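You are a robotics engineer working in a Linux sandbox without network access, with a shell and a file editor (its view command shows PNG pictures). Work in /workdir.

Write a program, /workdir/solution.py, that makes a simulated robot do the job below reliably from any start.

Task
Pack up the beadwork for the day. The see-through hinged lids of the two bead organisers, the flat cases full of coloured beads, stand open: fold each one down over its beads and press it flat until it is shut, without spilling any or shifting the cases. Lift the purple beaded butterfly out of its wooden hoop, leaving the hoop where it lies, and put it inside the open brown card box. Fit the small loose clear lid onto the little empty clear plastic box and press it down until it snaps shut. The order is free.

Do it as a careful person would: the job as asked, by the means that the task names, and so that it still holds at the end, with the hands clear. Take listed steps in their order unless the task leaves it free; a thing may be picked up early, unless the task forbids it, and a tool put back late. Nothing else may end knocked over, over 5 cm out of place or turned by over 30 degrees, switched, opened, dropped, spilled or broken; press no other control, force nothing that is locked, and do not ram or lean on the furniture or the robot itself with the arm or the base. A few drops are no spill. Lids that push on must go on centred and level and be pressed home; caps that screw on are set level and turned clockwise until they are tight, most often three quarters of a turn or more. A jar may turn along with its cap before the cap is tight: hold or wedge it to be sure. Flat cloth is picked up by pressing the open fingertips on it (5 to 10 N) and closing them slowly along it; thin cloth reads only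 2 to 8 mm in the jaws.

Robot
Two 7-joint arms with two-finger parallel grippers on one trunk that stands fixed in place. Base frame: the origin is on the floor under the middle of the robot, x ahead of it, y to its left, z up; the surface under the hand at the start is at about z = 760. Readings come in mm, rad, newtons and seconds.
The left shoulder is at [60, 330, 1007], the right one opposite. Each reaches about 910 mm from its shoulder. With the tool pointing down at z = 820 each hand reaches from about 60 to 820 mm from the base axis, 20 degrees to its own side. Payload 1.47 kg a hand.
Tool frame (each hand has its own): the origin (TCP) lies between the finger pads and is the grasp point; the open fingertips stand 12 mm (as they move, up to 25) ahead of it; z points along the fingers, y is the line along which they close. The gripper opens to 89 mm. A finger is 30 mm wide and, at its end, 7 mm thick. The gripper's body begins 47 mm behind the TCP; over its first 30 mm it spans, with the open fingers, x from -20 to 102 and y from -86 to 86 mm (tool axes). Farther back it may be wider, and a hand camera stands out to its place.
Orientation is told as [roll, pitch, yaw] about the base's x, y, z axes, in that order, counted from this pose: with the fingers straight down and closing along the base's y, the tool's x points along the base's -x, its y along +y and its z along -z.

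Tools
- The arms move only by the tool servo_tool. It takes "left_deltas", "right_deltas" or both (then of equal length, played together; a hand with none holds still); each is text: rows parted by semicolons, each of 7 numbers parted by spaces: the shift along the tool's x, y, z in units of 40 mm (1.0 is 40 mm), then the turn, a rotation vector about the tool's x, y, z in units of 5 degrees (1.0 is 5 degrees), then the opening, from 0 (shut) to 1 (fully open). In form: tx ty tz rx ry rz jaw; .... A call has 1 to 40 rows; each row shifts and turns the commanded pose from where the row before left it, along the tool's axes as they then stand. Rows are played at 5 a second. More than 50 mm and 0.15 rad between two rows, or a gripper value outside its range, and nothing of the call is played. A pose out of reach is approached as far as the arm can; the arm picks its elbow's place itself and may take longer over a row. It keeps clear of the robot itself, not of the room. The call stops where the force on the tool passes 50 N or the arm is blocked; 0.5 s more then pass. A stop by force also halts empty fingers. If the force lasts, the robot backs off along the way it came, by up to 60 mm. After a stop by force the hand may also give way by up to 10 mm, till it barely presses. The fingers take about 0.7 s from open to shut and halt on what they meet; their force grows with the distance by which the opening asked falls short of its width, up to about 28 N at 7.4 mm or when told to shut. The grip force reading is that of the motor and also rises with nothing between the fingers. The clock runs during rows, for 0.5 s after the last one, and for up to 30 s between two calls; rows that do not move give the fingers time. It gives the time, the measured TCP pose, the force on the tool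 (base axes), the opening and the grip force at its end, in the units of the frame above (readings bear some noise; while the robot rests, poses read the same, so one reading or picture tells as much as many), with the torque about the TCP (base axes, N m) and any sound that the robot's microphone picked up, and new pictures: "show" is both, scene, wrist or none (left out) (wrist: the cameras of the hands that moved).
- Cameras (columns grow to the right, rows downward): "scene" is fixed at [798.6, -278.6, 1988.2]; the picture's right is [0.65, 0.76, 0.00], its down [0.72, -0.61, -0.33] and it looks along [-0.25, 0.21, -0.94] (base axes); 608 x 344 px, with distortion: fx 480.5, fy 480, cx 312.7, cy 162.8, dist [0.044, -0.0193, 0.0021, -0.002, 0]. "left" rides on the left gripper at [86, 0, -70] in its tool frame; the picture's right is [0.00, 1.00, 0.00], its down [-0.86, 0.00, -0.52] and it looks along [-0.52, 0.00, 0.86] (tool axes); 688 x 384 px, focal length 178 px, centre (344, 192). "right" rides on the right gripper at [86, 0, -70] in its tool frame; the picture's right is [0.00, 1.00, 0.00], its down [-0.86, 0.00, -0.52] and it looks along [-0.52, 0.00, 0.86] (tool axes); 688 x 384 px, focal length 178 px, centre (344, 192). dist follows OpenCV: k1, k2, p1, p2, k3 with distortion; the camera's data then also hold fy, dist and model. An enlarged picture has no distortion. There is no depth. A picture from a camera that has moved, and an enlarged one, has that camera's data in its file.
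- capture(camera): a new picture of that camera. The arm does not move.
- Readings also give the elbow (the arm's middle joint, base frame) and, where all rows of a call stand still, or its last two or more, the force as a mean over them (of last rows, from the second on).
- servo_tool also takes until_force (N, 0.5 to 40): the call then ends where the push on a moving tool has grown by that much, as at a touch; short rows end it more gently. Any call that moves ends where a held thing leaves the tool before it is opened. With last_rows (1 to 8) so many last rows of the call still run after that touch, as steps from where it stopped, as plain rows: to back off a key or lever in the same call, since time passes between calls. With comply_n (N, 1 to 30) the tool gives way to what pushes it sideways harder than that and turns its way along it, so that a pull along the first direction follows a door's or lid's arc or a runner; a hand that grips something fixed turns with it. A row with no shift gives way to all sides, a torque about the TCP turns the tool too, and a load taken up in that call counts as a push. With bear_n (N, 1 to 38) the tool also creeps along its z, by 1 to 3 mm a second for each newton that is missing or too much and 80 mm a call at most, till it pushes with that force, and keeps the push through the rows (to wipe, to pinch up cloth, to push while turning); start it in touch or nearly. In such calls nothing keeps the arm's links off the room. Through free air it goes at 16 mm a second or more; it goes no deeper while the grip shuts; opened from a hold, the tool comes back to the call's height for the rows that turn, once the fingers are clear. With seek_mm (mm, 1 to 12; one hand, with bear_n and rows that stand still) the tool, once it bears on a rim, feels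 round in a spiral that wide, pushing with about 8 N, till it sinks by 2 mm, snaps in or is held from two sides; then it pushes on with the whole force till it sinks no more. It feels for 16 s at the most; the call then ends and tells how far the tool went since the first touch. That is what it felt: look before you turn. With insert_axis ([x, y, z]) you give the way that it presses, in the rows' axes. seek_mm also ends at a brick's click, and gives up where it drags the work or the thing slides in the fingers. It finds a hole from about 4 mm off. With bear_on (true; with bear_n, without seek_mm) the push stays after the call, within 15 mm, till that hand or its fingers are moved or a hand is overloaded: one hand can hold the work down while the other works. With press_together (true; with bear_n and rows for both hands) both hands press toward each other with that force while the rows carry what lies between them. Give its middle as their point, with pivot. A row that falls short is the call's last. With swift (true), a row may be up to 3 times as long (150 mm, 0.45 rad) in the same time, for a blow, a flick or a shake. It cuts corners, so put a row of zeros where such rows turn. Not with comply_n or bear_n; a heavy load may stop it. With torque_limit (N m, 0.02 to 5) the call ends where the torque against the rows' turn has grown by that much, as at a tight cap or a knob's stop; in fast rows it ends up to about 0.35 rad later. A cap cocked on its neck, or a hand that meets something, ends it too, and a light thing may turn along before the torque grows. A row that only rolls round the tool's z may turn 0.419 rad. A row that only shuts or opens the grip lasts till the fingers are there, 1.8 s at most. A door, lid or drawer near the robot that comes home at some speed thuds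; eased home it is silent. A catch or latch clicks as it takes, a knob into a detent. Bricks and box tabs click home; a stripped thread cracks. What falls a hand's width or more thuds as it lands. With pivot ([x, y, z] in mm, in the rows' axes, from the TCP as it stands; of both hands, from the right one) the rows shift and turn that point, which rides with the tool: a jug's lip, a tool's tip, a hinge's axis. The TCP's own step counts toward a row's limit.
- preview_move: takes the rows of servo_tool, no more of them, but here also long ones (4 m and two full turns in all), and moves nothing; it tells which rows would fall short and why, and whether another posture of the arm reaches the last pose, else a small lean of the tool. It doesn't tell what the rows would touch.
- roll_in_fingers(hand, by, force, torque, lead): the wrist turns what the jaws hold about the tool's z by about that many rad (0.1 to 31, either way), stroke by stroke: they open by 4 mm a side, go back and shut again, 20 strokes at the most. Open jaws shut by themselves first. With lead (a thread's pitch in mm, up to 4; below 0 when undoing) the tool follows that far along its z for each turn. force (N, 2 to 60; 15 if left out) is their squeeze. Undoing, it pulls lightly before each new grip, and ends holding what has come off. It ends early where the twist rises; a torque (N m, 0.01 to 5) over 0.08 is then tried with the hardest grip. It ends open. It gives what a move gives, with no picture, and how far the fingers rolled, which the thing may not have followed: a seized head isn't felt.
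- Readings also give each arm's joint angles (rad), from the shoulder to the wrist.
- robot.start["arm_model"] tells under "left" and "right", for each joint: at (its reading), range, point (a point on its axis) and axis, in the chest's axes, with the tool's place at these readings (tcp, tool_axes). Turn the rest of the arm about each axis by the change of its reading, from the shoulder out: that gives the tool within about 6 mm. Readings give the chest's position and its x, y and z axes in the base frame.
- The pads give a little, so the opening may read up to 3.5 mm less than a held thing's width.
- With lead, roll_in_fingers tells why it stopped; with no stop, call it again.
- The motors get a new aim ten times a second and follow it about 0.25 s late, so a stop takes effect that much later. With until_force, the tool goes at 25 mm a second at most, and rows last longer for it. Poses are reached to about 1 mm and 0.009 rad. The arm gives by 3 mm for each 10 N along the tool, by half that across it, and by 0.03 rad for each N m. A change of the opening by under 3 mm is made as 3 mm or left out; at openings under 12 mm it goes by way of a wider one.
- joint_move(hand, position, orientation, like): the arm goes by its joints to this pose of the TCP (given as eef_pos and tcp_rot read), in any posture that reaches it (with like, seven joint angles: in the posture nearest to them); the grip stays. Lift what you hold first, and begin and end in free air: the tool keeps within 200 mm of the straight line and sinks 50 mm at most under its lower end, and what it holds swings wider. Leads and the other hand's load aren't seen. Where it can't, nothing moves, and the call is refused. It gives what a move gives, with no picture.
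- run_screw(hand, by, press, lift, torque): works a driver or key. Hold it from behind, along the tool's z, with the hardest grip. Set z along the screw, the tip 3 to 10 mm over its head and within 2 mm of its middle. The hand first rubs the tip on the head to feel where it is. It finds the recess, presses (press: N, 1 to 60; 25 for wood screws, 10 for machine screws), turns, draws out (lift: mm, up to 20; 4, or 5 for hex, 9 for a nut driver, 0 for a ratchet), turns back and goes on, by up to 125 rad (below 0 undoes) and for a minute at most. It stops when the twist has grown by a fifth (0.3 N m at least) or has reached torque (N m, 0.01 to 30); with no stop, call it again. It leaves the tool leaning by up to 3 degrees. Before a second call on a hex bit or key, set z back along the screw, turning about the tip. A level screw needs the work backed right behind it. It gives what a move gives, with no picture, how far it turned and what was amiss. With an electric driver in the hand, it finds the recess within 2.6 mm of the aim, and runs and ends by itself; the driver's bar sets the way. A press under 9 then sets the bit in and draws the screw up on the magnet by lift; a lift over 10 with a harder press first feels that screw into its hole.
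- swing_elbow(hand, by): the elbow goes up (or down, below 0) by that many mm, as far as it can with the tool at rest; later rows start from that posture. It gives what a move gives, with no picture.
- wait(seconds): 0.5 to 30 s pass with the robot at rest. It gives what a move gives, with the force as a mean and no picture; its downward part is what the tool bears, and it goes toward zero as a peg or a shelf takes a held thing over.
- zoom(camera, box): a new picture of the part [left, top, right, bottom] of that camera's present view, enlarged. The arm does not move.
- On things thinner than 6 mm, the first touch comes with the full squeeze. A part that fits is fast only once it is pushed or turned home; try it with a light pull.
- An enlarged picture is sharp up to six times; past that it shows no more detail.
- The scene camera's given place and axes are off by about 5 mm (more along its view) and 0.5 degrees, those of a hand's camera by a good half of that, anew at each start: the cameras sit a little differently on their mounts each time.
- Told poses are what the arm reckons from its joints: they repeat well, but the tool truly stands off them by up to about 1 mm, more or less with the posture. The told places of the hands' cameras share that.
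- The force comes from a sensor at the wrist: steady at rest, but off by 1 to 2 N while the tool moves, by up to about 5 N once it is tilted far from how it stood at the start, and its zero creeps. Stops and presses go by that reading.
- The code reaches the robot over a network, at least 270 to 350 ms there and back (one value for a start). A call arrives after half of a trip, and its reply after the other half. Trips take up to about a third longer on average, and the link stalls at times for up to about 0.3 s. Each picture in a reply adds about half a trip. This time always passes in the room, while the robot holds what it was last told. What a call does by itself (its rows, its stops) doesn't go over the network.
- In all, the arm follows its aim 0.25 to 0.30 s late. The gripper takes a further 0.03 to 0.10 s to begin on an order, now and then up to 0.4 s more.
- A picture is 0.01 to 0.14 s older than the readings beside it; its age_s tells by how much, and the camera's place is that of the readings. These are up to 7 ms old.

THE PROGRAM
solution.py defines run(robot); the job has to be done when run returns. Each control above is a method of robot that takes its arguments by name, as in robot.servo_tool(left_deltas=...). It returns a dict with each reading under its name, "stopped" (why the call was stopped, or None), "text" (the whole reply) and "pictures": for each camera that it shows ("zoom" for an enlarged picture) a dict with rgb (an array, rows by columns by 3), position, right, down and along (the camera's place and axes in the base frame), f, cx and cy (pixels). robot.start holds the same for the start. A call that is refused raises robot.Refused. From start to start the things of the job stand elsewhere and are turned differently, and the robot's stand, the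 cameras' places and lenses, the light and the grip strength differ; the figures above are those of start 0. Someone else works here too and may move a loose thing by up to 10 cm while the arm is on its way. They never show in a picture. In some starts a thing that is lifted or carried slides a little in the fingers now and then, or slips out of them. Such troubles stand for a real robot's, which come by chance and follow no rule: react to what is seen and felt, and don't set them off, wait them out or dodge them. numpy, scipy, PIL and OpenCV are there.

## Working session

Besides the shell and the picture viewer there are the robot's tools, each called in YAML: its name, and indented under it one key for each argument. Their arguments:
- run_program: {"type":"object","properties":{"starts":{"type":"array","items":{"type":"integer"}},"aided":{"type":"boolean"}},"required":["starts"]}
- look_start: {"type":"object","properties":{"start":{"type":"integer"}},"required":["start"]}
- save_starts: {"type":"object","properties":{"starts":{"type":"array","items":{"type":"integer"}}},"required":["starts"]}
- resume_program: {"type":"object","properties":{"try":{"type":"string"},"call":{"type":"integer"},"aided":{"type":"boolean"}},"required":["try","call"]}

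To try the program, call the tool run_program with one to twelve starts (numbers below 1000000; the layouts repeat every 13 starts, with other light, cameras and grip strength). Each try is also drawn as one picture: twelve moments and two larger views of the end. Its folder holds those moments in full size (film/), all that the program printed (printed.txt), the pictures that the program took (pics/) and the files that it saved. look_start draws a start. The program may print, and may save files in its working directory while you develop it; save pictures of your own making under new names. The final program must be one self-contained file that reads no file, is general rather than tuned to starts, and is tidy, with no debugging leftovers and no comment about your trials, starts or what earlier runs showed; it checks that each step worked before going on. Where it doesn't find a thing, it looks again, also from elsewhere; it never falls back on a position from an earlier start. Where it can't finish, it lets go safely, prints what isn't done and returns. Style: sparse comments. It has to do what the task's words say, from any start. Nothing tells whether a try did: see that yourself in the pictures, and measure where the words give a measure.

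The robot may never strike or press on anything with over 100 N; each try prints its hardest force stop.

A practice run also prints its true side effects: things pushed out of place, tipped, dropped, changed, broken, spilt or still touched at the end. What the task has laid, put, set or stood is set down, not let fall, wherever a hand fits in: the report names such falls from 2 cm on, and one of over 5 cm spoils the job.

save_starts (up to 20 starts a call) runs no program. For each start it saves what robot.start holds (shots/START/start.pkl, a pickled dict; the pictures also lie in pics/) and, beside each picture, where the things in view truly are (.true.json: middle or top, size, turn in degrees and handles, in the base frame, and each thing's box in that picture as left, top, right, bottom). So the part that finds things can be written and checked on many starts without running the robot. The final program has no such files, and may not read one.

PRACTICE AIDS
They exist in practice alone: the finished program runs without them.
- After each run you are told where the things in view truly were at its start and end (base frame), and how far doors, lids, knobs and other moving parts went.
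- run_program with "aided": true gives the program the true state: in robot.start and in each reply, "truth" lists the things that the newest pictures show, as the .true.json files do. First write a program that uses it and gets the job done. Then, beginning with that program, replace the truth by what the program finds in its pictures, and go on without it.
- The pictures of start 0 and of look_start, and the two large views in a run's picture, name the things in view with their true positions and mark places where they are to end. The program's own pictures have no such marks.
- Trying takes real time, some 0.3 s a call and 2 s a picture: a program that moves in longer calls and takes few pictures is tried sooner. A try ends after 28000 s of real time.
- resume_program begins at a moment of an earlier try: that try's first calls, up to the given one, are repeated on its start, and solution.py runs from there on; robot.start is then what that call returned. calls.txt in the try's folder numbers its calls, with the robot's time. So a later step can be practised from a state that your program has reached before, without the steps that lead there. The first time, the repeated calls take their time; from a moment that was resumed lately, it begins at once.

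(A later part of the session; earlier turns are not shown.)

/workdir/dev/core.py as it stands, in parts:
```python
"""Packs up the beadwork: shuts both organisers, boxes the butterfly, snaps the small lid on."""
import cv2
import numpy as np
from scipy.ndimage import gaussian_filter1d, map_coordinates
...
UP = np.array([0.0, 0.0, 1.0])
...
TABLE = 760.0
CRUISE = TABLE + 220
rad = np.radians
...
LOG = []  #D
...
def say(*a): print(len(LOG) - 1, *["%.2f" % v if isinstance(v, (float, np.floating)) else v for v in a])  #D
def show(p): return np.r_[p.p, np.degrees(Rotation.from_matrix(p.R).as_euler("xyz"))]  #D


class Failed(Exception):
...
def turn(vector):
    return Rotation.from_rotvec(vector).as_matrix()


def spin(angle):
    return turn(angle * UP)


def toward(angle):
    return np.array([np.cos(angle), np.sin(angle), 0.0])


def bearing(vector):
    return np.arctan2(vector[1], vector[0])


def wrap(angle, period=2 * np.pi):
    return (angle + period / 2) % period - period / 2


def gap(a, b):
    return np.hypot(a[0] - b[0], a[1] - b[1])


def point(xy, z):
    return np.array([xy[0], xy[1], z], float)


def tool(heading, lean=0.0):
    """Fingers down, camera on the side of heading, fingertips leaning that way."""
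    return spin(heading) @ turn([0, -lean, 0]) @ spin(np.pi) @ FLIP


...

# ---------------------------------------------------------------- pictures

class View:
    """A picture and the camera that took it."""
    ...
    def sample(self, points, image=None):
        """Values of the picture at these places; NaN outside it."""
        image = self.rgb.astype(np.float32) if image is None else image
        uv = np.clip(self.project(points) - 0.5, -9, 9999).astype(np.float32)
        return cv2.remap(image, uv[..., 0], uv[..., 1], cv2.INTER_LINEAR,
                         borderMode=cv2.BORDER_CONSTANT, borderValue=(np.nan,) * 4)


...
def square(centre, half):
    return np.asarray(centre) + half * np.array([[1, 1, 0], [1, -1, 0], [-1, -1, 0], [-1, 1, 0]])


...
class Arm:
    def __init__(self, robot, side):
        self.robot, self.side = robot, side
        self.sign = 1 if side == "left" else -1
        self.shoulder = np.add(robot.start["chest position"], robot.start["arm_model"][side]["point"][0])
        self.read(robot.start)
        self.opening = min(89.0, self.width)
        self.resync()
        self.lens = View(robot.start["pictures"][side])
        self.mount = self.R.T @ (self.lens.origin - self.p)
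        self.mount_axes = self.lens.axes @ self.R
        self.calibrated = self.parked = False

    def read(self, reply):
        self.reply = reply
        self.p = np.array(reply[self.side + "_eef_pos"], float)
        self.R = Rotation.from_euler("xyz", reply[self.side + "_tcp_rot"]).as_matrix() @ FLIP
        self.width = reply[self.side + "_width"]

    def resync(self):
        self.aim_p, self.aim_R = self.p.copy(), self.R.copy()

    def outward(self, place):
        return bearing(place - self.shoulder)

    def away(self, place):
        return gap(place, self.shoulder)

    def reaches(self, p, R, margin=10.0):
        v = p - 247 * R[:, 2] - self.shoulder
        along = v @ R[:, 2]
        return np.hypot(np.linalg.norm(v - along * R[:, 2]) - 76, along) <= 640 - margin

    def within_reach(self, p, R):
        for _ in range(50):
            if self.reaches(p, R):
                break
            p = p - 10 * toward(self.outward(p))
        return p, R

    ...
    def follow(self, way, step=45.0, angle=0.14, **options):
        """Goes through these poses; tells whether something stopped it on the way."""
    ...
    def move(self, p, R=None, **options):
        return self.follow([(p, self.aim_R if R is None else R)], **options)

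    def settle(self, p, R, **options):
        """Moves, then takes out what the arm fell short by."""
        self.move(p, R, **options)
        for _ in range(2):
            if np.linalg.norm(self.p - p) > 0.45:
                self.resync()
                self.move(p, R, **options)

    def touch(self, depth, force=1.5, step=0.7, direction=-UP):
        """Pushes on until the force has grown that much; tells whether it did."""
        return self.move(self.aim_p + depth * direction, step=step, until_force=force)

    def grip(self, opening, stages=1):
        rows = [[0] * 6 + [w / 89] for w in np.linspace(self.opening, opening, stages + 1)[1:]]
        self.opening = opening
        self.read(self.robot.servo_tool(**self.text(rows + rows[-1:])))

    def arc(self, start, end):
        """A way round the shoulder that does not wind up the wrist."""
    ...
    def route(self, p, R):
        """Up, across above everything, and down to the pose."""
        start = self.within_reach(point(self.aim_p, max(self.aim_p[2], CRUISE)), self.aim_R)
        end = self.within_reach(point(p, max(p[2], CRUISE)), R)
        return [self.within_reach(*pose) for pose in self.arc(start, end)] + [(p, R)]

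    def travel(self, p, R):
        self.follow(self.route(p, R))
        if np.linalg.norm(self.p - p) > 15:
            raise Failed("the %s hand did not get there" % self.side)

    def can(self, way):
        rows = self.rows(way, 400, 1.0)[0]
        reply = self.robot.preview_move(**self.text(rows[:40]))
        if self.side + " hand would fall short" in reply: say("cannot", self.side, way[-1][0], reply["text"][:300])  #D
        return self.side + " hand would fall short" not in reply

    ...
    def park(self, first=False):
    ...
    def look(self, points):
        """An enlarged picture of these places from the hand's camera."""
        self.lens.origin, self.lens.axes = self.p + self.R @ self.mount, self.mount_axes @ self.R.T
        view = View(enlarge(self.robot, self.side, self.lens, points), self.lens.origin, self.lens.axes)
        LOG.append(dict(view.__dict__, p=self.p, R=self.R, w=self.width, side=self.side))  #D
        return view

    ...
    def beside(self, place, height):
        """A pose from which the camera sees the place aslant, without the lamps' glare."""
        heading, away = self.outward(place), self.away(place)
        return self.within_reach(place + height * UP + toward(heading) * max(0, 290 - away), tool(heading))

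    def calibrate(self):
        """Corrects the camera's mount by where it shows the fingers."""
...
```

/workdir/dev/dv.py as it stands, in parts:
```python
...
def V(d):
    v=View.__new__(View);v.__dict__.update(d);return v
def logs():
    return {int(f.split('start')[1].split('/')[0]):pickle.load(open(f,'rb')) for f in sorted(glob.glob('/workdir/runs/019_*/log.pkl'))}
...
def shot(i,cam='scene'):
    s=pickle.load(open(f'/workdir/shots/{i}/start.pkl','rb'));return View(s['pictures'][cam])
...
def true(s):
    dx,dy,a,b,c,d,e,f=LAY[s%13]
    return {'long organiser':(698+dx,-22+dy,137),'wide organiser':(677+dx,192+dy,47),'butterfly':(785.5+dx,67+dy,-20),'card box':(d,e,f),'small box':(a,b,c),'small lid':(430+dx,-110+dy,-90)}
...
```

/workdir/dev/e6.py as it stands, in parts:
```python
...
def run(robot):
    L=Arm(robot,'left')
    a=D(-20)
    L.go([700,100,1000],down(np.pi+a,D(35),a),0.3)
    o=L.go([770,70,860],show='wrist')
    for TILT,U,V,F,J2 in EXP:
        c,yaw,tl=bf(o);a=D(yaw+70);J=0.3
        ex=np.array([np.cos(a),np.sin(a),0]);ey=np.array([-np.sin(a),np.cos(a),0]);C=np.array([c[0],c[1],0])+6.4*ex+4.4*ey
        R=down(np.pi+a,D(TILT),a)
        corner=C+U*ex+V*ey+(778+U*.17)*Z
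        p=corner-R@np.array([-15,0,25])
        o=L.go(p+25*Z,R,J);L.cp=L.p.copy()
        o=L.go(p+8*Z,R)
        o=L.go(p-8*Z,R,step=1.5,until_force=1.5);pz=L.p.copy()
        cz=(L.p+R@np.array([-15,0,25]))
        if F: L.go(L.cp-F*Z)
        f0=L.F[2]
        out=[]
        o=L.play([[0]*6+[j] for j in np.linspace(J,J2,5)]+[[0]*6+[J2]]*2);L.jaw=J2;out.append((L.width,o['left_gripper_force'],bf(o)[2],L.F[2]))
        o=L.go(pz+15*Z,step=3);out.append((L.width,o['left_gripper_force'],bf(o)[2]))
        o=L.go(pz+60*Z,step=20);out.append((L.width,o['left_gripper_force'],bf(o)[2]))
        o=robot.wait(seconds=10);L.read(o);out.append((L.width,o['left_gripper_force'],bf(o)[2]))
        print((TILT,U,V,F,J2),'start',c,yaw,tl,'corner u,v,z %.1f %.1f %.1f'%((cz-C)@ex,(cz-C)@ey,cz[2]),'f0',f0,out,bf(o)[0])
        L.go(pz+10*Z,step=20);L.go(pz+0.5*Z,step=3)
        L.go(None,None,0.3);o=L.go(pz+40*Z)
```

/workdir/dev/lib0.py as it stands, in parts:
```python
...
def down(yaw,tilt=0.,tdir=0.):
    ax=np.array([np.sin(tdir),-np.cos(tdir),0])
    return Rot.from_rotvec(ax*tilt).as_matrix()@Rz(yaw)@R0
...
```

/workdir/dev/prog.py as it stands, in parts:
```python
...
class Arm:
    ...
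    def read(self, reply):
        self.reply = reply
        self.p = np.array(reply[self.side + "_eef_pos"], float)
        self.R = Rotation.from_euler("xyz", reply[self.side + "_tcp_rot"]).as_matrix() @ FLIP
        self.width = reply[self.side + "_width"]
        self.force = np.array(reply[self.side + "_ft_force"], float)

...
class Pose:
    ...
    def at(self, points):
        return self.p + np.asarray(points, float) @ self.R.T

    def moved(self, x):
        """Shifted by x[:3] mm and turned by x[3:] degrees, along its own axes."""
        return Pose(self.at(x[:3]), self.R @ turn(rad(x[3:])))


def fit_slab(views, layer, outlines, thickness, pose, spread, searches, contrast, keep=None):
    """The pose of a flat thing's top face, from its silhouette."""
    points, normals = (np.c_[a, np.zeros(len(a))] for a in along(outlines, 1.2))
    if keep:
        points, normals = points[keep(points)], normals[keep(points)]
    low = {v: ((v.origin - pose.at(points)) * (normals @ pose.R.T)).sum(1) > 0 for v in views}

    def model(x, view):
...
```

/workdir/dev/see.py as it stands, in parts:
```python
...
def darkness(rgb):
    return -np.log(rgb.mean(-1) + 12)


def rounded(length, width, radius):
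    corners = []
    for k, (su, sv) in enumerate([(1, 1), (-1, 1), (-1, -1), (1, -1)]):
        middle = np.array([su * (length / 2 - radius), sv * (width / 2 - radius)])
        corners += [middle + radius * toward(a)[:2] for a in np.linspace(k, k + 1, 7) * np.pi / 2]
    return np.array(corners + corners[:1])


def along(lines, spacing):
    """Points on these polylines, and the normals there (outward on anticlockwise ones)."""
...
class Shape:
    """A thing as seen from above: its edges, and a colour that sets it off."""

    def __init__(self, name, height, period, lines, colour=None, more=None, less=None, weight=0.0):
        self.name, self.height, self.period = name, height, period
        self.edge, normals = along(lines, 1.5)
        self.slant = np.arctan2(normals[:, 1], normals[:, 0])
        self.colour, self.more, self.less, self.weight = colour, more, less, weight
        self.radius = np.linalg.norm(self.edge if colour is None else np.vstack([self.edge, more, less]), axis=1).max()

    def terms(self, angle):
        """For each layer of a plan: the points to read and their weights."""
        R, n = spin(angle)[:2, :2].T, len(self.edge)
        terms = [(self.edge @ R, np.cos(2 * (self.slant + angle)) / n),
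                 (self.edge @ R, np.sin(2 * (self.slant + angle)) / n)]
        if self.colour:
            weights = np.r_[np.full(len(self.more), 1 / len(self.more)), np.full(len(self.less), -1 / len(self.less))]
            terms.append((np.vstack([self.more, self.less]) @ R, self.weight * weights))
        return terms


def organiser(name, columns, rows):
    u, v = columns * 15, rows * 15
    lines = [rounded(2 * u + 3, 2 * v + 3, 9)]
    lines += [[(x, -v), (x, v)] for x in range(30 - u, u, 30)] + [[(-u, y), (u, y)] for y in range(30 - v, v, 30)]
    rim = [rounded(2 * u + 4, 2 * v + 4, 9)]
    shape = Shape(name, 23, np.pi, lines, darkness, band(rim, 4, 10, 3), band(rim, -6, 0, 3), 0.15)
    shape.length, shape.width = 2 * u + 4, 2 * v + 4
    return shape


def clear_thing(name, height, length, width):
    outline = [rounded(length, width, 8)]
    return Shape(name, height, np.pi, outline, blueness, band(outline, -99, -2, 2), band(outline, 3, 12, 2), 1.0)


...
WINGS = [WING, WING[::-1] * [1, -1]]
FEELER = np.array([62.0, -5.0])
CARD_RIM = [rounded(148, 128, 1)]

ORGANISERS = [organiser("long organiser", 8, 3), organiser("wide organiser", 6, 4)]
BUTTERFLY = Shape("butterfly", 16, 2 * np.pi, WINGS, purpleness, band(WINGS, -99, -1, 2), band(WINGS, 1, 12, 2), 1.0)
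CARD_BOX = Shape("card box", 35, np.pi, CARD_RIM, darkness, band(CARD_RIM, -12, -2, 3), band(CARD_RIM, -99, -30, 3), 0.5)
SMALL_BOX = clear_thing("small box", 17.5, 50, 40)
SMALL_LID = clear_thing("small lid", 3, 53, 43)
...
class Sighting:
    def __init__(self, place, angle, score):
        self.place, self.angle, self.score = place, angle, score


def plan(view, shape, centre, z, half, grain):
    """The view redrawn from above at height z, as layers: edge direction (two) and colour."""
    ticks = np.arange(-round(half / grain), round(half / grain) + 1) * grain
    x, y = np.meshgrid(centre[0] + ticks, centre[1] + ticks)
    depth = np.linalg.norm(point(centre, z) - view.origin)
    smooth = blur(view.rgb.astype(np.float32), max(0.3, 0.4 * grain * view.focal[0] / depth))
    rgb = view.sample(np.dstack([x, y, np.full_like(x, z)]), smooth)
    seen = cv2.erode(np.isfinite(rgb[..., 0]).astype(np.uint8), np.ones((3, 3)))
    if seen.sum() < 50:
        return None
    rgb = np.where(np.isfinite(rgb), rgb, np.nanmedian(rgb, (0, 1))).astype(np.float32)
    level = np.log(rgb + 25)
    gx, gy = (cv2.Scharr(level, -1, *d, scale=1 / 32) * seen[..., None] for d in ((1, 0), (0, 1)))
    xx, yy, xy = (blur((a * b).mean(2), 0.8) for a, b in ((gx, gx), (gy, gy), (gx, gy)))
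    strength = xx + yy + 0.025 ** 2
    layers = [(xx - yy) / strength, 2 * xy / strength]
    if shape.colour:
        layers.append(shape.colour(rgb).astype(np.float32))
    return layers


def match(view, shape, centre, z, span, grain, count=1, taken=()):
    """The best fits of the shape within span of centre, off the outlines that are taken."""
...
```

```bash
cd /workdir/dev; python3 - <<'E'
s=open('core.py').read()
s=s.replace('''        self.width = reply[self.side + "_width"]

''','''        self.width = reply[self.side + "_width"]
        self.holding = reply[self.side + "_gripper_force"] > 3 and self.width > self.opening + 0.8
        self.snapped |= "snap" in str(reply.get("heard"))
        if reply.get("heard"): say("heard", reply["heard"])  #D

''')
s=s.replace('''        self.read(robot.start)
        self.opening = min(89.0, self.width)
''','''        self.opening, self.snapped = 89.0, False
        self.read(robot.start)
''')
open('core.py','w').write(s)
s=open('see.py').read()
s=s.replace('''    def __init__(self, name, height, period, lines, colour=None, more=None, less=None, weight=0.0):
        self.name, self.height, self.period = name, height, period
''','''    def __init__(self, name, height, period, least, lines, colour, more, less, weight):
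        self.name, self.height, self.period, self.least = name, height, period, least
''')
s=s.replace("np.linalg.norm(self.edge if colour is None else np.vstack([self.edge, more, less]), axis=1).max()","np.linalg.norm(np.vstack([self.edge, more, less]), axis=1).max()")
s=s.replace('''        terms = [(self.edge @ R, np.cos(2 * (self.slant + angle)) / n),
                 (self.edge @ R, np.sin(2 * (self.slant + angle)) / n)]
        if self.colour:
            weights = np.r_[np.full(len(self.more), 1 / len(self.more)), np.full(len(self.less), -1 / len(self.less))]
            terms.append((np.vstack([self.more, self.less]) @ R, self.weight * weights))
        return terms
''','''        weights = np.r_[np.full(len(self.more), 1 / len(self.more)), np.full(len(self.less), -1 / len(self.less))]
        return [(self.edge @ R, np.cos(2 * (self.slant + angle)) / n),
                (self.edge @ R, np.sin(2 * (self.slant + angle)) / n),
                (np.vstack([self.more, self.less]) @ R, self.weight * weights)]
''')
s=s.replace('''    layers = [(xx - yy) / strength, 2 * xy / strength]
    if shape.colour:
        layers.append(shape.colour(rgb).astype(np.float32))
    return layers
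''','''    return [(xx - yy) / strength, 2 * xy / strength, shape.colour(rgb).astype(np.float32)]
''')
s=s.replace("def organiser(name, columns, rows):","def organiser(name, columns, rows, knuckle):")
s=s.replace("Shape(name, 23, np.pi, lines,","Shape(name, 23, np.pi, 0.66, lines,")
s=s.replace("shape.length, shape.width = 2 * u + 4, 2 * v + 4","shape.length, shape.width, shape.knuckle = 2 * u + 4, 2 * v + 4, knuckle")
s=s.replace("Shape(name, height, np.pi, outline,","Shape(name, height, np.pi, 0.7, outline,")
s=s.replace('organiser("long organiser", 8, 3), organiser("wide organiser", 6, 4)','organiser("long organiser", 8, 3, 68), organiser("wide organiser", 6, 4, 55)')
s=s.replace('Shape("butterfly", 16, 2 * np.pi, WINGS, purpleness, ','Shape("butterfly", 16, 2 * np.pi, 0.95, WINGS, purpleness,\n                  ')
s=s.replace('Shape("card box", 35, np.pi, CARD_RIM, darkness, ','Shape("card box", 35, np.pi, 0.6, CARD_RIM, darkness,\n                 ')
open('see.py','w').write(s)
E
cat >> fine.py <<'E'


def fit_butterfly(views, pose, spread):
    def purple(rgb):
        return np.clip(np.log((rgb[..., 2] + 14) / (rgb[..., 1] + 14)), 0, 0.6)

    return fit_slab(views, purple, WINGS, 3, pose, spread, (7, 4, 2.5, 1.6), 0.1)


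def fit_lid(view, pose, spread, keep=None):
    return fit_slab([view], blueness, [rounded(53, 43, 9)], LID_DEPTH, pose, spread, (4, 2, 1, 0.6), 0.06, keep)


def fit_box(view, pose):
    def blue(rgb):
        return np.log(rgb[..., 2] + 12)

    return fit_slab([view], blue, [rounded(50.4, 40.4, 7.5)], 0, pose, [3, 3, 0.3, 0.1, 0.1, 3], (4, 2, 1, 0.6), 0.1)


def opacity(view, pose):
    """How much bluer the middle of a small clear thing is than its surroundings."""
    def level(size):
        ring = along([rounded(*size)], 2)[0]
        return np.log(np.nanmedian(view.sample(pose.at(np.c_[ring, np.zeros(len(ring))])[None])[..., 2]) + 12)

    return level((24, 16, 4)) - level((84, 74, 20))


def closing_direction(view, shape, found):
    """Away from the long side that bears the hinge's knuckles."""
    def light(d, middle):
        us = np.add.outer([middle, -middle], np.arange(-5.0, 6)).reshape(-1, 1)
        return -np.nanmean(darkness(view.sample(np.array(
            [found.place + us * toward(found.angle) - (shape.width / 2 + v) * d for v in (2, 2.5, 3)]))))

    def evidence(d):
        return light(d, shape.knuckle) - (light(d, shape.knuckle - 22) + light(d, shape.knuckle + 22)) / 2

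    sides = toward(found.angle + np.pi / 2), toward(found.angle - np.pi / 2)
    say("knuckles", *[evidence(d) for d in sides], sides[0])  #D
    return max(sides, key=lambda d: np.nan_to_num(evidence(d)) + 0.1 * d[0])
E
sed -i 's/^FEELER = .*/&\nLID_DEPTH = 5.0/' see.py
cat > job.py <<'E'


# ---------------------------------------------------------------- the job

class Job:
    def __init__(self, robot):
        self.robot = robot
        self.arms = [Arm(robot, "left"), Arm(robot, "right")]
        self.known = {}

    def use(self, arm):
        for other in self.arms:
            if other is not arm:
                other.park()
        if not arm.calibrated:
            arm.calibrate()
        return arm

    def handiest(self, *places):
        def cost(arm):
            distances = [arm.away(place) for place in places]
            return max(distances) + 12 * max(0, 280 - min(distances))

        return min(self.arms, key=cost)

    def taken(self, shape):
        """Outlines of the organisers, whose cells look like other things."""
        if shape in (BUTTERFLY, ORGANISERS[0]):
            return []
        return [s.place[:2] + rounded(o.length + 10, o.width + 10, 9) @ spin(s.angle)[:2, :2].T
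                for o, s in self.known.items() if o in ORGANISERS and o is not shape]

    def spot(self, view, shape, centre, span, coarse=1.0, count=1):
        grain = coarse * (1.0 if shape.radius < 60 else 1.5)
        return match(view, shape, centre, TABLE + shape.height, span, grain, count, self.taken(shape))

    def scene(self):
        for arm in self.arms:
            arm.park()
        return View(self.robot.capture(camera="scene")["pictures"]["scene"])

    def candidates(self, view, shape, centre, span):
        found = [s for s in self.spot(view, shape, centre, span, 2.0, 4) if s.score > 0.75 * shape.least]
        if shape in (SMALL_BOX, SMALL_LID):
            found = [s for s in found if s.score > 0.7 * found[0].score]
            found[:2] = sorted(found[:2], key=lambda s: opacity(view, s.pose()), reverse=shape is SMALL_BOX)
        say("candidates", shape.name, *["%s %.2f" % (s.place[:2], s.score) for s in found])  #D
        return found

    def survey(self):
        view = self.scene()
        for shape in ORGANISERS + [BUTTERFLY, CARD_BOX, SMALL_BOX, SMALL_LID]:
            for found in self.candidates(view, shape, np.array([580.0, 30.0]), 460)[:1]:
                self.known[shape] = found

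    def guesses(self, shape):
        """Where it was, then what the scene camera suggests, then what the hands see across the table."""
        if shape in self.known:
            yield self.known.pop(shape).place
        for found in self.candidates(self.scene(), shape, np.array([580.0, 30.0]), 460)[:3]:
            yield found.place
        for xy in ((380, 0), (380, 300), (380, -300), (680, -200), (680, 200)):
            place = point(xy, TABLE)
            arm = self.use(self.handiest(place))
            arm.opening = 89
            arm.travel(*arm.over(place, 380))
            for found in self.candidates(arm.look(square(place, 260)), shape, place, 220)[:2]:
                yield found.place

    def find(self, shape, arm=None):
        """Brings a hand's camera over the thing; gives the arm, the view and the sighting."""
        for place in self.guesses(shape):
            looker = self.use(arm or self.handiest(place))
            looker.opening = 89
            for _ in range(4):
                if shape in (SMALL_BOX, SMALL_LID):
                    pose = looker.beside(place, 150)
                else:
                    pose = looker.over(place - 45 * toward(looker.outward(place)) * (shape in ORGANISERS), 330)
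                looker.travel(*pose)
                view, found = self.sight(looker, shape, place)
                if found is None:
                    break
                if gap(found.place, place) < 30:
                    self.known[shape] = found
                    return looker, view, found
                place = found.place
        raise Failed("the %s is not to be seen" % shape.name)

    def sight(self, arm, shape, place):
        """Looks for the thing at the place, then round about it."""
        for span in (25, 125):
            view = arm.look(square(place, span + 0.85 * shape.radius))
            for found in self.spot(view, shape, place, span, count=1 if span < 50 else 3):
                say("sight", shape.name, found.place, np.degrees(found.angle), found.score)  #D
                if found.score > shape.least and self.genuine(view, shape, found):
                    return view, found
        return view, None

    def genuine(self, view, shape, found):
        """Tells the small box and its lid apart, and sharpens their places."""
        if shape not in (SMALL_BOX, SMALL_LID):
            return True
        fits = []
        for quarter in (0, np.pi / 2):
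            pose = Pose(found.place, spin(found.angle + quarter))
            fits.append(fit_box(view, pose) if shape is SMALL_BOX else fit_lid(view, pose, [3, 3, 1, 0.3, 0.3, 3]))
        pose, share = max(fits, key=lambda fit: fit[1])
        say("genuine", shape.name, show(pose), share, "opacity", opacity(view, pose))  #D
        found.place, found.angle = pose.p, bearing(pose.R[:, 0])
        return share > 0.6 and (opacity(view, pose) > 0.55) == (shape is SMALL_BOX)

    def still_there(self, arm, shape, found, slack):
        """A fresh sighting; fails if the thing has gone further than slack."""
        fresh = self.sight(arm, shape, found.place)[1]
        if fresh:
            self.known[shape] = fresh
        if not fresh or gap(fresh.place, found.place) > slack:
            raise Failed("the %s is no longer where it was" % shape.name)
        return fresh

    def let_go(self):
        for arm in self.arms:
            if arm.holding:
                arm.touch(90, 2.0, 2.0)
                arm.grip(arm.width + 12, 3)
            if arm.p[2] < TABLE + 90:
                arm.move(point(arm.p, TABLE + 95), step=15)

    # ------------------------------------------------------------ organisers

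    def shut_organiser(self, shape):
        arm, view, found = self.find(shape)
        d = closing_direction(view, shape, found)
        R, span = tool(bearing(d), rad(25)), shape.width + 6

        def on_lid(degrees, r, clear):
            """The shut fingers this far off the lid's outer face, r from the hinge."""
            a = rad(degrees)
            up, out = np.cos(a) * d + np.sin(a) * UP, np.cos(a) * UP - np.sin(a) * d
            hinge = point(found.place - (shape.width / 2 + 3) * d, TABLE + 21)
            return hinge + r * up + (clear + 15 * abs(out @ R[:, 0])) * out - 25 * R[:, 2], R

        def height(r):
            arm.follow([on_lid(0, r, 22)], step=25)
            if not arm.touch(22, 1.5, 1.0):
                raise Failed("no lid on the %s" % shape.name)
            level = (arm.p + R @ [-15, 0, 25])[2] - TABLE
            say("lid height", r, level)  #D
            return level

        def lift():
            arm.move(arm.aim_p + 14 * UP)

        arm.opening = 0
        behind = on_lid(112, span - 30, 10)[0]
        arm.travel(point(behind, CRUISE), R)
        found = self.still_there(arm, shape, found, 12)
        if arm.move(behind, step=5, until_force=5):
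            raise Failed("something is behind the lid of the %s" % shape.name)
        if arm.follow([on_lid(a, span - 30, 8) for a in (105, 92, 80, 70, 60, 50)], step=5, until_force=8):
            raise Failed("the lid of the %s does not fold" % shape.name)
        arm.move(*on_lid(0, span - 30, 110))
        found = self.still_there(arm, shape, found, 12)
        arm.move(on_lid(0, span - 2, 60)[0])
        for force in (25, 30, 35):
            if height(span - 2) > 37:
                raise Failed("the lid of the %s has not come down" % shape.name)
            arm.touch(20, force, 1.5, 0.2 * d - UP)
            lift()
            front = height(span - 2)
            lift()
            back = height(35)
            lift()
            if front > 26.5 and front - back < 0.9:
                return
        raise Failed("the lid of the %s does not catch" % shape.name)

    # ------------------------------------------------------------ butterfly

    def measure_butterfly(self, arm, found):
        p, R = arm.over(found.place, 195)
        views = []
        for side in (1, -1):
            arm.move(*arm.within_reach(p + side * 60 * R[:, 1], R))
            views.append(arm.look(square(found.place, 85)))
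        pose, share = fit_butterfly(views, found.pose(), [5, 5, 10, 10, 15, 5])
        say("butterfly", show(pose), share)  #D
        if share < 0.3:
            raise Failed("the butterfly is no longer where it was")
        return pose

    def lift_butterfly(self, arm, pose):
        """Pinches its body; gives its pose in the hand."""
        def pinch(pose, heading, lean):
            R = pose.R @ tool(heading, lean)
            return pose.at([5, 0, 0]) - R @ [-15, 0, 25], R

        for lean, heading in product(rad([15, 20, 25, 30, 35, 42]), (0, np.pi)):
            p, R = pinch(pose, heading, lean)
            if (arm.reaches(p, R) and abs(wrap(bearing(R[:, 0]) - arm.outward(p))) < rad(150)
                    and arm.can(arm.route(p + 45 * UP, R) + [(p - 4 * UP, R)])):
                break
        else:
            raise Failed("the butterfly is out of reach")
        arm.opening = 24
        arm.follow([arm.within_reach(*q) for q in arm.arc((arm.aim_p, arm.aim_R), (p + 45 * UP, R))])
        arm.move(p + 16 * UP, R, step=15)
        fresh, share = fit_butterfly([arm.look(square(pose.p, 80))], pose, [3, 3, 0.5, 0.5, 1, 3])
        say("relook", np.degrees(lean), heading, show(fresh), share)  #D
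        if share < 0.3 or gap(fresh.p, pose.p) > 5:
            raise Failed("the butterfly is no longer where it was")
        p, R = pinch(fresh, heading, lean)
        arm.settle(p + 5 * UP, R, step=8)
        arm.touch(13, 1.5, 0.8)
        say("corner", fresh.R.T @ (arm.p + arm.R @ [-15, 0, 25] - fresh.p), arm.reply[arm.side + "_ft_force"])  #D
        arm.grip(7, 5)
        say("gripped", arm.width, arm.reply[arm.side + "_gripper_force"])  #D
        held = Pose(arm.p, arm.R).local(fresh)
        arm.move(arm.aim_p + 15 * UP, step=3)
        say("lifted", arm.width, arm.reply[arm.side + "_gripper_force"])  #D
        if not arm.holding:
            raise Failed("the fingers missed the butterfly")
        return held

    def box_butterfly(self):
        box = self.find(CARD_BOX)[2]
        arm, _, found = self.find(BUTTERFLY)
        held = self.lift_butterfly(arm, self.measure_butterfly(arm, found))
        height = TABLE + 53

        def carry(way, step=20.0):
            arm.follow(way, step=step, angle=0.08)
            if not arm.holding:
                self.known[BUTTERFLY].place = point(arm.p, TABLE + BUTTERFLY.height)
                raise Failed("the butterfly slipped out")

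        def in_box(angle, z):
            """The hand's pose that has the butterfly level in the middle of the box."""
            hull = np.vstack(WINGS + [FEELER]) @ spin(angle)[:2, :2].T
            middle = spin(box.angle) @ point((hull.max(0) + hull.min(0)) / 2, 0)
            return Pose(point(box.place - middle, z), spin(box.angle + angle)).hand(held)

        def awkward(angle):
            p, R = in_box(angle, height)
            twist = abs(wrap(bearing(R[:, 0]) - arm.outward(p)))
            return twist + 2 * (abs(np.sin(angle)) > 0.6) + max(0, 300 - arm.away(p - 247 * R[:, 2])) / 25

        carry([arm.within_reach(arm.aim_p + (height - (arm.p + arm.R @ held.p)[2] + 5) * UP, arm.aim_R)], 10)
        for angle in sorted(rad([24, -24, 156, -156, 57, -57, 123, -123]), key=awkward):
            way = [arm.within_reach(*q) for q in arm.arc((arm.aim_p, arm.aim_R), in_box(angle, height))]
            if arm.can(way + [in_box(angle, TABLE)]):
                break
        else:
            raise Failed("the card box is out of reach")
        say("angle", np.degrees(angle), "rel", np.degrees(wrap(bearing(way[-1][1][:, 0]) - arm.outward(way[-1][0]))))  #D
        carry(way)
        for _ in range(5):
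            view, fresh = self.sight(arm, CARD_BOX, box.place)
            if not fresh:
                raise Failed("the card box is no longer where it was")
            fresh.angle = box.angle + wrap(fresh.angle - box.angle, np.pi)
            box = self.known[CARD_BOX] = fresh
            hand = Pose(arm.p, arm.R)
            pose, share = fit_butterfly([view], Pose(hand.at(held.p), hand.R @ held.R), [4, 2, 3, 4, 8, 4])
            say("in hand", show(pose), share, hand.local(pose).p - held.p)  #D
            held = hand.local(pose)
            p, R = in_box(angle, height)
            near = gap(p, arm.p) < 6
            carry([(p, R)])
            if near:
                break
        arm.settle(*in_box(angle, TABLE + 44), step=8)
        arm.touch(46, 1.5, 1.5)
        say("set down", arm.p + arm.R @ held.p, arm.holding)  #D
        arm.move(arm.aim_p + 1.2 * UP)
        arm.grip(22, 4)
        arm.move(point(arm.aim_p, TABLE + 90), step=10)
        self.known[BUTTERFLY].place = point(box.place, TABLE + BUTTERFLY.height)
        arm, _, found = self.find(BUTTERFLY, arm)
        pose = self.measure_butterfly(arm, found)
        if gap(pose.p, box.place) > 35 or pose.p[2] > TABLE + 22:
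            raise Failed("the butterfly does not lie in the box")

    # ------------------------------------------------------------ small lid

    def lift_lid(self, arm, found):
        """Takes the lid by its long sides; gives its pose in the hand."""
        def grasp(z):
            out = arm.outward(found.place)
            return point(found.place, z), tool(out + wrap(found.angle - out, np.pi))

        arm.opening = 55
        arm.follow(arm.arc((arm.aim_p, arm.aim_R), grasp(TABLE + 95)))
        arm.move(grasp(TABLE + 62)[0])
        heading = found.angle
        found = self.still_there(arm, SMALL_LID, found, 12)
        R = spin(wrap(found.angle - heading, np.pi)) @ arm.aim_R
        arm.settle(point(found.place, TABLE + 34), R, step=15)
        arm.touch(16)
        say("table", arm.p)  #D
        if arm.p[2] > TABLE + 25.5:
            raise Failed("the fingers came down on something")
        arm.move(arm.aim_p + 2.2 * UP)
        arm.grip(34, 3)
        say("gripped", arm.width, arm.reply[arm.side + "_gripper_force"], arm.p)  #D
        if not arm.holding or not 40 < arm.width < 46:
            raise Failed("the fingers missed the small lid")
        return Pose(np.array([0, 0, 24.4 - LID_DEPTH]), np.diag([1.0, -1.0, -1.0]))

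    def cap_box(self):
        box = self.find(SMALL_BOX)[2]
        arm = self.handiest(box.place, self.known.get(SMALL_LID, box).place)
        lid = self.find(SMALL_LID, arm)[2]
        held = self.lift_lid(arm, lid)
        arm.snapped = False

        def carry(way, step=20.0):
            arm.follow(way, step=step, angle=0.1)
            if not arm.holding:
                self.known[SMALL_LID].place = point(arm.p, TABLE + SMALL_LID.height)
                raise Failed("the small lid slipped out")

        def on_box(offset, tilt=0.0):
            """The hand's pose that has the lid's lower rim this far off the box's rim, one corner down."""
            out = arm.outward(box.place)
            frame = spin(out + wrap(box.angle - out, np.pi))
            R = frame @ turn(tilt * np.array([-0.066, 0.052, 0]))
            rim = point(box.place, TABLE + SMALL_BOX.height)
            return Pose(rim + frame @ offset + LID_DEPTH * R[:, 2], R).hand(held)

        def lid_height():
            return (arm.p + arm.R @ held.p)[2] - LID_DEPTH - TABLE - SMALL_BOX.height

        carry([(point(arm.aim_p, TABLE + 68), arm.aim_R)], 8)
        for corner in (1, -1, 1, -1):
            for _ in range(4):
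                carry(arm.arc((arm.aim_p, arm.aim_R), on_box([-38, 0, 26])))
                view, fresh = self.sight(arm, SMALL_BOX, box.place)
                if not fresh:
                    raise Failed("the small box is no longer where it was")
                near = gap(fresh.place, box.place) < 8 and abs(wrap(fresh.angle - box.angle, np.pi)) < 0.15
                box = self.known[SMALL_BOX] = fresh
                if near:
                    break
            hand = Pose(arm.p, arm.R)
            view = arm.look(square(hand.at(held.p), 38))
            pose, share = fit_lid(view, Pose(hand.at(held.p), hand.R @ held.R), [3, 0.5, 1, 0.3, 3, 0.5],
                                  lambda q: (np.abs(q[:, 1]) < 20) | (q[:, 0] > 17))
            say("lid in hand", show(hand.local(pose)), share)  #D
            held = hand.local(pose)

            # Hook one corner of the lid over the box's, draw it home and lay the lid level.
            over, home = corner * np.array([2.3, 2.3, 0]), corner * np.array([-1.8, -1.8, 0])
            carry([on_box(over + 12 * UP, corner)], 10)
            arm.settle(*on_box(over + 5 * UP, corner), step=5)
            arm.touch(8, 1.5, 0.6)
            z = lid_height()
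            arm.move(*on_box(over + (z + 1.1) * UP, corner))
            arm.move(*on_box(home + (z + 1.1) * UP, corner), step=1.2)
            arm.follow([on_box(home + z * UP, corner / 2), on_box(home + (z - 1.3) * UP)], step=0.4, angle=0.02)
            arm.touch(5, 2.5, 0.6)
            say("hook", z, "seated", lid_height(), arm.p, arm.reply[arm.side + "_ft_force"])  #D
            if lid_height() < z - 1.0:
                for force in (12, 12):
                    if not arm.snapped:
                        arm.touch(8, force, 0.6)
                        say("pressed", lid_height(), arm.reply[arm.side + "_ft_force"])  #D
            if arm.snapped:
                break
            carry([(arm.aim_p + 14 * UP, arm.aim_R)], 3)
        else:
            raise Failed("the small lid does not snap on")
        arm.move(arm.aim_p + 2 * UP)
        arm.grip(56, 3)
        arm.move(point(arm.aim_p, TABLE + 95), step=10)
        arm.look(square(box.place, 50))  #D

    # ------------------------------------------------------------ all of it

    def do(self):
        for arm in self.arms:
            arm.park(first=True)
        self.survey()
        steps = [("shut the " + shape.name, partial(self.shut_organiser, shape)) for shape in ORGANISERS]
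        steps += [("put the butterfly in the card box", self.box_butterfly), ("snap the small lid on", self.cap_box)]
        steps = [s for s in steps if not ONLY or any(w in s[0] for w in ONLY)]  #D
        undone = [name for name, step in steps if not self.attempt(name, step)]
        for arm in self.arms:
            arm.park()
        print("Not done: " + "; ".join(undone) if undone else "All done.")

    def attempt(self, name, step):
        for _ in range(TRIES):
            try:
                step()
                return True
            except (Failed, self.robot.Refused) as trouble:
                print("Trying to %s: %s." % (name, trouble))
                self.let_go()
        return False


TRIES = 3
ONLY = []  #D


def run(robot):
    try:  #D
        Job(robot).do()
    finally:  #D
        pickle.dump(LOG, open("log.pkl", "wb"))  #D
E
python3 - <<'E'
s=open('core.py').read()
s=s.replace('import cv2\n','from functools import partial\nfrom itertools import product\n\nimport cv2\n',1)
open('core.py','w').write(s)
s=open('see.py').read()
s=s.replace('''        self.place, self.angle, self.score = place, angle, score
''','''        self.place, self.angle, self.score = place, angle, score

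    def pose(self):
        return Pose(self.place, spin(self.angle))
''')
open('see.py','w').write(s)
s=open('fine.py').read()
s=s.replace('''        return Pose(self.at(x[:3]), self.R @ turn(rad(x[3:])))
''','''        return Pose(self.at(x[:3]), self.R @ turn(rad(x[3:])))

    def local(self, other):
        return Pose(self.R.T @ (other.p - self.p), self.R.T @ other.R)

    def hand(self, held):
        """Where a hand must be for what it holds to have this pose."""
        R = self.R @ held.R.T
        return self.p - R @ held.p, R
''')
open('fine.py','w').write(s)
E
cat > mk.sh <<'E'
cd /workdir; cat dev/core.py dev/see.py dev/fine.py dev/job.py > dev/prog.py; cp dev/prog.py solution.py; python3 -m pyflakes solution.py 2>/dev/null; python3 -c "import solution"
E
sh mk.sh; cat > t10.py <<'E'
from dv import *
import time
G=logs()
for s,v in [(s,V(G[s]['scene'])) for s in G]+[(s,shot(s)) for s in range(13)]:
    j=Job.__new__(Job);j.known={};j.scene=lambda:v
    import prog;prog.say=lambda *a:None
    j.survey();T=true(s)
    print(s,[(sh.name[:7],int(gap(f.place,T[sh.name]))) for sh,f in j.known.items()])
E
python3 t10.py
```

```text
0 [('long or', 12), ('wide or', 12), ('butterf', 16), ('card bo', 16), ('small b', 16), ('small l', 14)]
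1 [('long or', 16), ('wide or', 15), ('butterf', 13), ('card bo', 15), ('small b', 13), ('small l', 16)]
3 [('long or', 12), ('wide or', 11), ('butterf', 9), ('card bo', 10), ('small b', 186), ('small l', 205)]
4 [('long or', 8), ('wide or', 8), ('butterf', 8), ('card bo', 7), ('small b', 5), ('small l', 6)]
7 [('long or', 6), ('wide or', 9), ('butterf', 7), ('card bo', 10), ('small b', 11), ('small l', 6)]
0 [('long or', 12), ('wide or', 12), ('butterf', 15), ('card bo', 15), ('small b', 16), ('small l', 14)]
1 [('long or', 16), ('wide or', 15), ('butterf', 13), ('card bo', 16), ('small b', 13), ('small l', 16)]
2 [('long or', 1), ('wide or', 3), ('butterf', 4), ('card bo', 6), ('small b', 5), ('small l', 4)]
3 [('long or', 12), ('wide or', 11), ('butterf', 9), ('card bo', 9), ('small b', 9), ('small l', 10)]
4 [('long or', 8), ('wide or', 8), ('butterf', 8), ('card bo', 7), ('small b', 4), ('small l', 6)]
5 [('long or', 9), ('wide or', 10), ('butterf', 7), ('card bo', 10), ('small b', 11), ('small l', 10)]
6 [('long or', 6), ('wide or', 5), ('butterf', 4), ('card bo', 4), ('small b', 5), ('small l', 8)]
7 [('long or', 6), ('wide or', 9), ('butterf', 7), ('card bo', 11), ('small b', 11), ('small l', 6)]
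8 [('long or', 9), ('wide or', 8), ('butterf', 11), ('card bo', 9), ('small b', 10), ('small l', 11)]
9 [('long or', 20), ('wide or', 19), ('butterf', 21), ('card bo', 568), ('small b', 19), ('small l', 19)]
10 [('long or', 7), ('wide or', 4), ('butterf', 8), ('card bo', 6), ('small b', 8), ('small l', 7)]
11 [('long or', 8), ('wide or', 6), ('butterf', 8), ('card bo', 8), ('small b', 13), ('small l', 9)]
12 [('long or', 8), ('wide or', 8), ('butterf', 8), ('card bo', 654), ('small b', 6), ('small l', 7)]
```

run_program:
  starts: [2]

```text
start 2: the program ran to its end; ended at 772 s after 364 calls; force stops 0; side effects: none; picture: runs/021_start2/film.png
truly, at the start (base frame, mm): cut bead organiser lid middle [659.0, -63.0, 831.0], turned to 91.0 degrees (shut 0.0, open 180.0); seed bead organiser lid middle [626.0, 239.0, 846.0], turned to 91.0 degrees (shut 0.0, open 180.0); beaded felt butterfly middle [778.0, 65.0, 777.0], turned -90.0 degrees; brown gift box top [377.0, 292.0, 761.0], turned -80.0 degrees; small findings box middle [336.0, -181.0, 769.0], turned -19.0 degrees; small findings box lid middle [430.0, -110.0, 763.0], turned -90.0 degrees; brown gift box middle [377.0, 292.0, 777.0], turned -80.0 degrees; tailor's chalk middle [562.0, -244.0, 763.0], turned -55.0 degrees; seed bead organiser middle [679.0, 190.0, 775.0], turned 47.0 degrees; black felt sheet middle [674.0, 102.0, 764.0], turned -90.0 degrees; cut bead organiser middle [698.0, -22.0, 775.0], turned 137.0 degrees
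truly, at the end (base frame, mm): cut bead organiser lid middle [701.0, -23.0, 786.0], turned to -0.0 degrees (shut 0.0, open 180.0); seed bead organiser lid middle [712.0, 176.0, 786.0], turned to -0.0 degrees (shut 0.0, open 180.0); beaded felt butterfly middle [379.0, 293.0, 764.0], turned 4.0 degrees; brown gift box top [377.0, 292.0, 761.0], turned -80.0 degrees; small findings box middle [336.0, -181.0, 769.0], turned -19.0 degrees; spray bottle trigger middle [348.0, -697.0, 935.0], turned to -0.0 degrees (shut 0.0, open 20.0); spray bottle middle [385.0, -697.0, 870.0], turned 0.0 degrees; rubber stamp middle [255.0, -690.0, 799.0], turned -10.0 degrees; order card middle [245.0, -575.0, 760.0], turned -93.0 degrees; brown gift box lid middle [370.0, -580.0, 767.0], turned -90.0 degrees; ink pad middle [249.0, -782.0, 766.0], turned -90.0 degrees; ink pad lid middle [323.0, -782.0, 762.0], turned to 180.0 degrees (shut 0.0, open 180.0); coral floss skein middle [495.0, 562.0, 767.0], turned -92.0 degrees; lilac floss skein middle [306.0, 824.0, 768.0], turned -101.0 degrees; teal floss skein middle [519.0, 560.0, 767.0], turned -89.0 degrees
truly, parts that move: cut bead organiser lid turns from 0 (shut) to 180 (open) degrees: 91 at the start, -0 to 91 on the way, -0 at the end; seed bead organiser lid turns from 0 (shut) to 180 (open) degrees: 91 at the start, -0 to 91 on the way, -0 at the end; ink pad lid turns from 0 (shut) to 180 (open) degrees: 180 at the start, 180 to 180 on the way, 180 at the end; iron heat dial turns from 0 (shut) to 270 (open) degrees: 0 at the start, 0 to 0 on the way, 0 at the end; embroidery hoop thumbscrew turns from 0 (shut) to 1440 (open) degrees: -0 at the start, -0 to -0 on the way, 0 at the end; kitchen scale tare button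 slides from 0 (shut) to 2 (open) mm: -0 at the start, -0 to -0 on the way, -0 at the end; spinner turntable turns from 0 (shut) to 360 (open) degrees: 0 at the start, 0 to 0 on the way, 0 at the end; bead spinner power button slides from 0 (shut) to 2 (open) mm: -0 at the start, -0 to -0 on the way, -0 at the end
  777.6   -0.     0.    89.4] 0.44 opacity 0.40
110 sight small box [ 334.7 -181.1  777.5] 162.17 1.20
110 genuine small box [ 333.1 -181.4  777.5    0.     0.   161.4] 0.35 opacity 0.79
110 sight small box [500.  -77.  777.5] 90.00 0.82
110 genuine small box [500.2 -75.8 777.5   0.   -0.   89.8] 0.37 opacity 0.53
111 candidates small box [498.3  -3.1] 0.78 [ 890.  -422.7] 0.81 [ 491.1 -181.4] 0.77 [ 492.  -129.1] 0.73
112 sight small box [502.3 -22.1 777.5] 90.00 0.77
112 genuine small box [504.  -20.9 777.2  -0.    0.   90. ] 0.43 opacity 0.58
113 sight small box [ 435.5 -100.4  777.5] 91.47 1.05
113 genuine small box [ 435.9 -101.8  777.5    0.     0.    91.9] 0.05 opacity 0.31
113 sight small box [502.3 -69.1 777.5] 90.00 0.80
113 genuine small box [503.5 -68.6 777.5   0.    0.   90.2] 0.35 opacity 0.40
113 sight small box [503.3  25.9 777.5] 90.00 0.76
113 genuine small box [504.8  26.4 777.5  -0.    0.   89.9] 0.23 opacity 0.54
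114 sight small box [ 882.2 -420.6  777.5] 94.29 0.73
114 genuine small box [ 882.1 -420.6  777.5    0.    -0.    93.5] 0.27 opacity -0.28
115 sight small box [ 883.3 -420.4  777.5] 95.98 0.67
115 sight small box [ 775.8 -543.6  777.5] 176.53 0.65
115 sight small box [ 817.1 -499.7  777.5] 90.22 0.53
116 candidates small box [501. 106.] 0.80 [507. 153.] 0.74 [508. 275.] 0.73 [801.7  39.1] 0.70
117 sight small box [505.   97.  777.5] 89.98 0.80
117 genuine small box [506.6  96.1 777.5  -0.    0.   89.2] 0.39 opacity 0.28
118 sight small box [506.  145.  777.5] 90.00 0.81
118 genuine small box [507.8 144.9 777.5   0.   -0.   89.1] 0.22 opacity 0.18
118 sight small box [505.   26.  777.5] 90.00 0.80
118 genuine small box [506.   28.2 777.5   0.    0.   89.8] 0.27 opacity 0.21
118 sight small box [505.   74.  777.5] 90.00 0.80
118 genuine small box [506.7  75.  777.5   0.    0.   89.8] 0.35 opacity 0.46
119 sight small box [506.8 149.  777.5] 90.24 0.81
119 genuine small box [507.9 147.8 777.5   0.   -0.   89.1] 0.32 opacity 0.16
120 sight small box [414.3 275.2 777.5] 95.46 0.86
120 genuine small box [415.6 275.3 777.5  -0.   -0.   99.9] 0.23 opacity 0.55
120 sight small box [507.  149.  777.5] 90.07 0.81
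120 genuine small box [508.2 148.  777.5   0.   -0.   89.2] 0.31 opacity 0.17
120 sight small box [505.   30.  777.5] 89.94 0.80
120 genuine small box [506.6  31.6 777.5   0.    0.   89.4] 0.28 opacity 0.13
Trying to snap the small lid on: the small box is not to be seen.
Not done: shut the wide organiser; snap the small lid on
```

```bash
cd /workdir; grep -v "^[0-9]* \(sight\|genuine\) small box" runs/021_start2/printed.txt | head -90; grep "genuine small box" runs/021_start2/printed.txt | head -8
```

```text
-1 candidates long organiser [698.2 -20.6] 0.83 [712.4 204.4] 0.55
-1 candidates wide organiser [680.5 193.3] 0.82
-1 candidates butterfly [786.2  71. ] 1.44 [777.8 -24.7] 0.76
-1 candidates card box [383.2 294.9] 0.99 [878.8 191.6] 0.76 [866.  -63.8] 0.73 [879.  73.] 0.71
-1 candidates small box [ 337.5 -175.3] 1.37 [ 434. -105.] 1.13 [1043.7  350.4] 1.06
-1 candidates small lid [ 431.5 -105.2] 1.13 [ 333.5 -176. ] 1.40
0 calibrate right 0.88 [-2.   4.   5.4]
1 sight long organiser [695.  -21.8 783. ] 136.80 0.93
1 knuckles -0.00 0.75 [-0.7 -0.7  0. ]
2 sight long organiser [695.5 -22.3 783. ] 136.93 0.92
3 sight long organiser [695.7 -23.1 783. ] 136.81 0.82
3 lid height 98 29.10
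3 heard thud
3 lid height 98 26.70
3 lid height 35 26.60
4 calibrate left 0.78 [-1.2  3.3 -1.8]
5 calibrate left 0.79 [ 0.1  0.1 -0.2]
6 calibrate left 0.99 [-0.1  0.   0.1]
7 sight wide organiser [676.5 191.  783. ] 47.20 1.00
7 knuckles 0.08 0.82 [-0.7  0.7  0. ]
8 sight wide organiser [676.7 192.1 783. ] 47.14 0.96
9 sight wide organiser [677.2 192.3 783. ] 47.52 0.80
9 lid height 128 29.00
9 lid height 128 26.10
9 lid height 35 25.90
9 lid height 128 26.00
9 lid height 128 26.10
9 lid height 35 26.00
9 lid height 128 26.20
9 lid height 128 26.20
9 lid height 35 26.20
Trying to shut the wide organiser: the lid of the wide organiser does not catch.
10 sight wide organiser [688.6 187.1 783. ] 47.83 1.00
10 knuckles 0.32 1.92 [-0.7  0.7  0. ]
11 sight wide organiser [688.2 186.9 783. ] 47.68 0.99
12 sight wide organiser [687.7 187.4 783. ] 48.15 0.83
12 lid height 128 25.90
12 lid height 128 26.00
12 lid height 35 26.20
12 lid height 128 26.10
12 lid height 128 26.20
12 lid height 35 26.00
12 lid height 128 26.10
12 lid height 128 26.20
12 lid height 35 26.00
Trying to shut the wide organiser: the lid of the wide organiser does not catch.
13 sight wide organiser [699.5 181.7 783. ] 47.88 1.01
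13 knuckles 0.31 2.00 [-0.7  0.7  0. ]
14 sight wide organiser [700.1 182.6 783. ] 47.74 1.00
15 sight wide organiser [699.6 183.4 783. ] 48.13 0.81
15 lid height 128 26.10
15 lid height 128 26.20
15 lid height 35 26.30
15 lid height 128 26.20
15 lid height 128 26.00
15 lid height 35 26.20
15 lid height 128 26.10
15 lid height 128 26.20
15 lid height 35 26.20
Trying to shut the wide organiser: the lid of the wide organiser does not catch.
16 sight card box [376.6 291.4 795. ] 100.28 1.13
17 sight butterfly [803.1  49.8 776. ] 333.26 1.57
19 butterfly [803.1  50.9 778.5  -2.  -10.5 -26.5] 0.47
20 relook 15.00 0 [803.6  49.6 778.7  -2.  -10.7 -26.5] 0.42
20 corner [ 5.6  0.3 -0.9] [0.8, 0.6, 0.5]
20 gripped 11.20 12.40
20 lifted 9.20 7.60
20 angle -24.00 rel 79.70
21 sight card box [377.4 292.7 795. ] 100.17 0.63
21 in hand [366.  297.4 808.7  -6.    3.2  74.4] 0.15 [-0.1 -1.8  2.6]
22 sight card box [377.9 291.8 795. ] 100.48 0.61
22 in hand [368.6 296.4 810.1  -2.7   0.9  77.1] 0.16 [-1.  -0.   1.1]
22 set down [370.3 298.5 768.6] True
23 sight butterfly [375.  297.1 776. ] 75.47 1.74
25 butterfly [374.5 296.3 763.8   1.3  -2.   75.3] 0.52
27 candidates small box [ 337.4 -175.2] 1.36 [ 434. -105.] 1.11 [1041.5  356.5] 1.03
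34 candidates small box [ 335.5 -178.5] 1.29 [ 427.4 -106.2] 1.20
39 candidates small box [413.4 298.1] 0.90 [342.7 315.2] 0.96 [483.7 328.5] 0.85 [482.1 377. ] 0.80
44 candidates small box [ 335.1 -180.8] 1.41 [ 428. -115.] 1.17
49 candidates small box [498.5  -2.6] 0.79 [ 890.9 -420.1] 0.82 [ 492.  -180.9] 0.78 [ 492.  -128.8] 0.74
54 candidates small box [501.2 105.7] 0.80 [507.9 153. ] 0.74 [797.7  34.1] 0.73 [508.  275.9] 0.72
Trying to snap the small lid on: the small box is not to be seen.
58 candidates small box [ 337.4 -175.2] 1.37 [ 434. -105.] 1.14 [1041.6  357.1] 1.04
65 candidates small box [ 336.2 -177.8] 1.28 [ 428.  -105.8] 1.22
70 candidates small box [414.2 298.6] 0.92 [342.7 314.8] 0.94 [484. 327.] 0.84 [482.4 377. ] 0.78
75 candidates small box [ 335.1 -180.6] 1.40 [ 428. -115.] 1.17
80 candidates small box [497.8  -2.2] 0.77 [ 890.5 -420.1] 0.81 [ 491. -181.] 0.77 [ 491.7 -128.4] 0.74
85 candidates small box [500.8 105.4] 0.78 [506.4 153. ] 0.74 [795.8  32.9] 0.74 [508. 275.] 0.72
Trying to snap the small lid on: the small box is not to be seen.
89 candidates small box [ 337.4 -175.1] 1.37 [ 434. -105.] 1.15 [1042.3  355.4] 1.03
26 genuine small box [ 334.6 -180.6  777.9    0.    -0.   161.3] 0.54 opacity 0.78
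27 genuine small box [ 334.9 -181.1  777.5    0.    -0.   161.4] 0.41 opacity 0.77
27 genuine small box [ 427.3 -110.4  777.4    0.     0.    90.1] 0.31 opacity 0.37
28 genuine small box [ 334.7 -180.9  777.9    0.    -0.   161.2] 0.55 opacity 0.77
29 genuine small box [ 333.7 -180.9  777.6    0.    -0.   160.7] 0.47 opacity 0.77
29 genuine small box [ 427.6 -110.9  777.4    0.     0.    90.3] 0.33 opacity 0.36
30 genuine small box [ 433.7 -106.3  777.5   -0.     0.    90.2] 0.65 opacity 0.42
31 genuine small box [ 433.6 -106.1  777.5    0.     0.    89.8] 0.39 opacity 0.40
```

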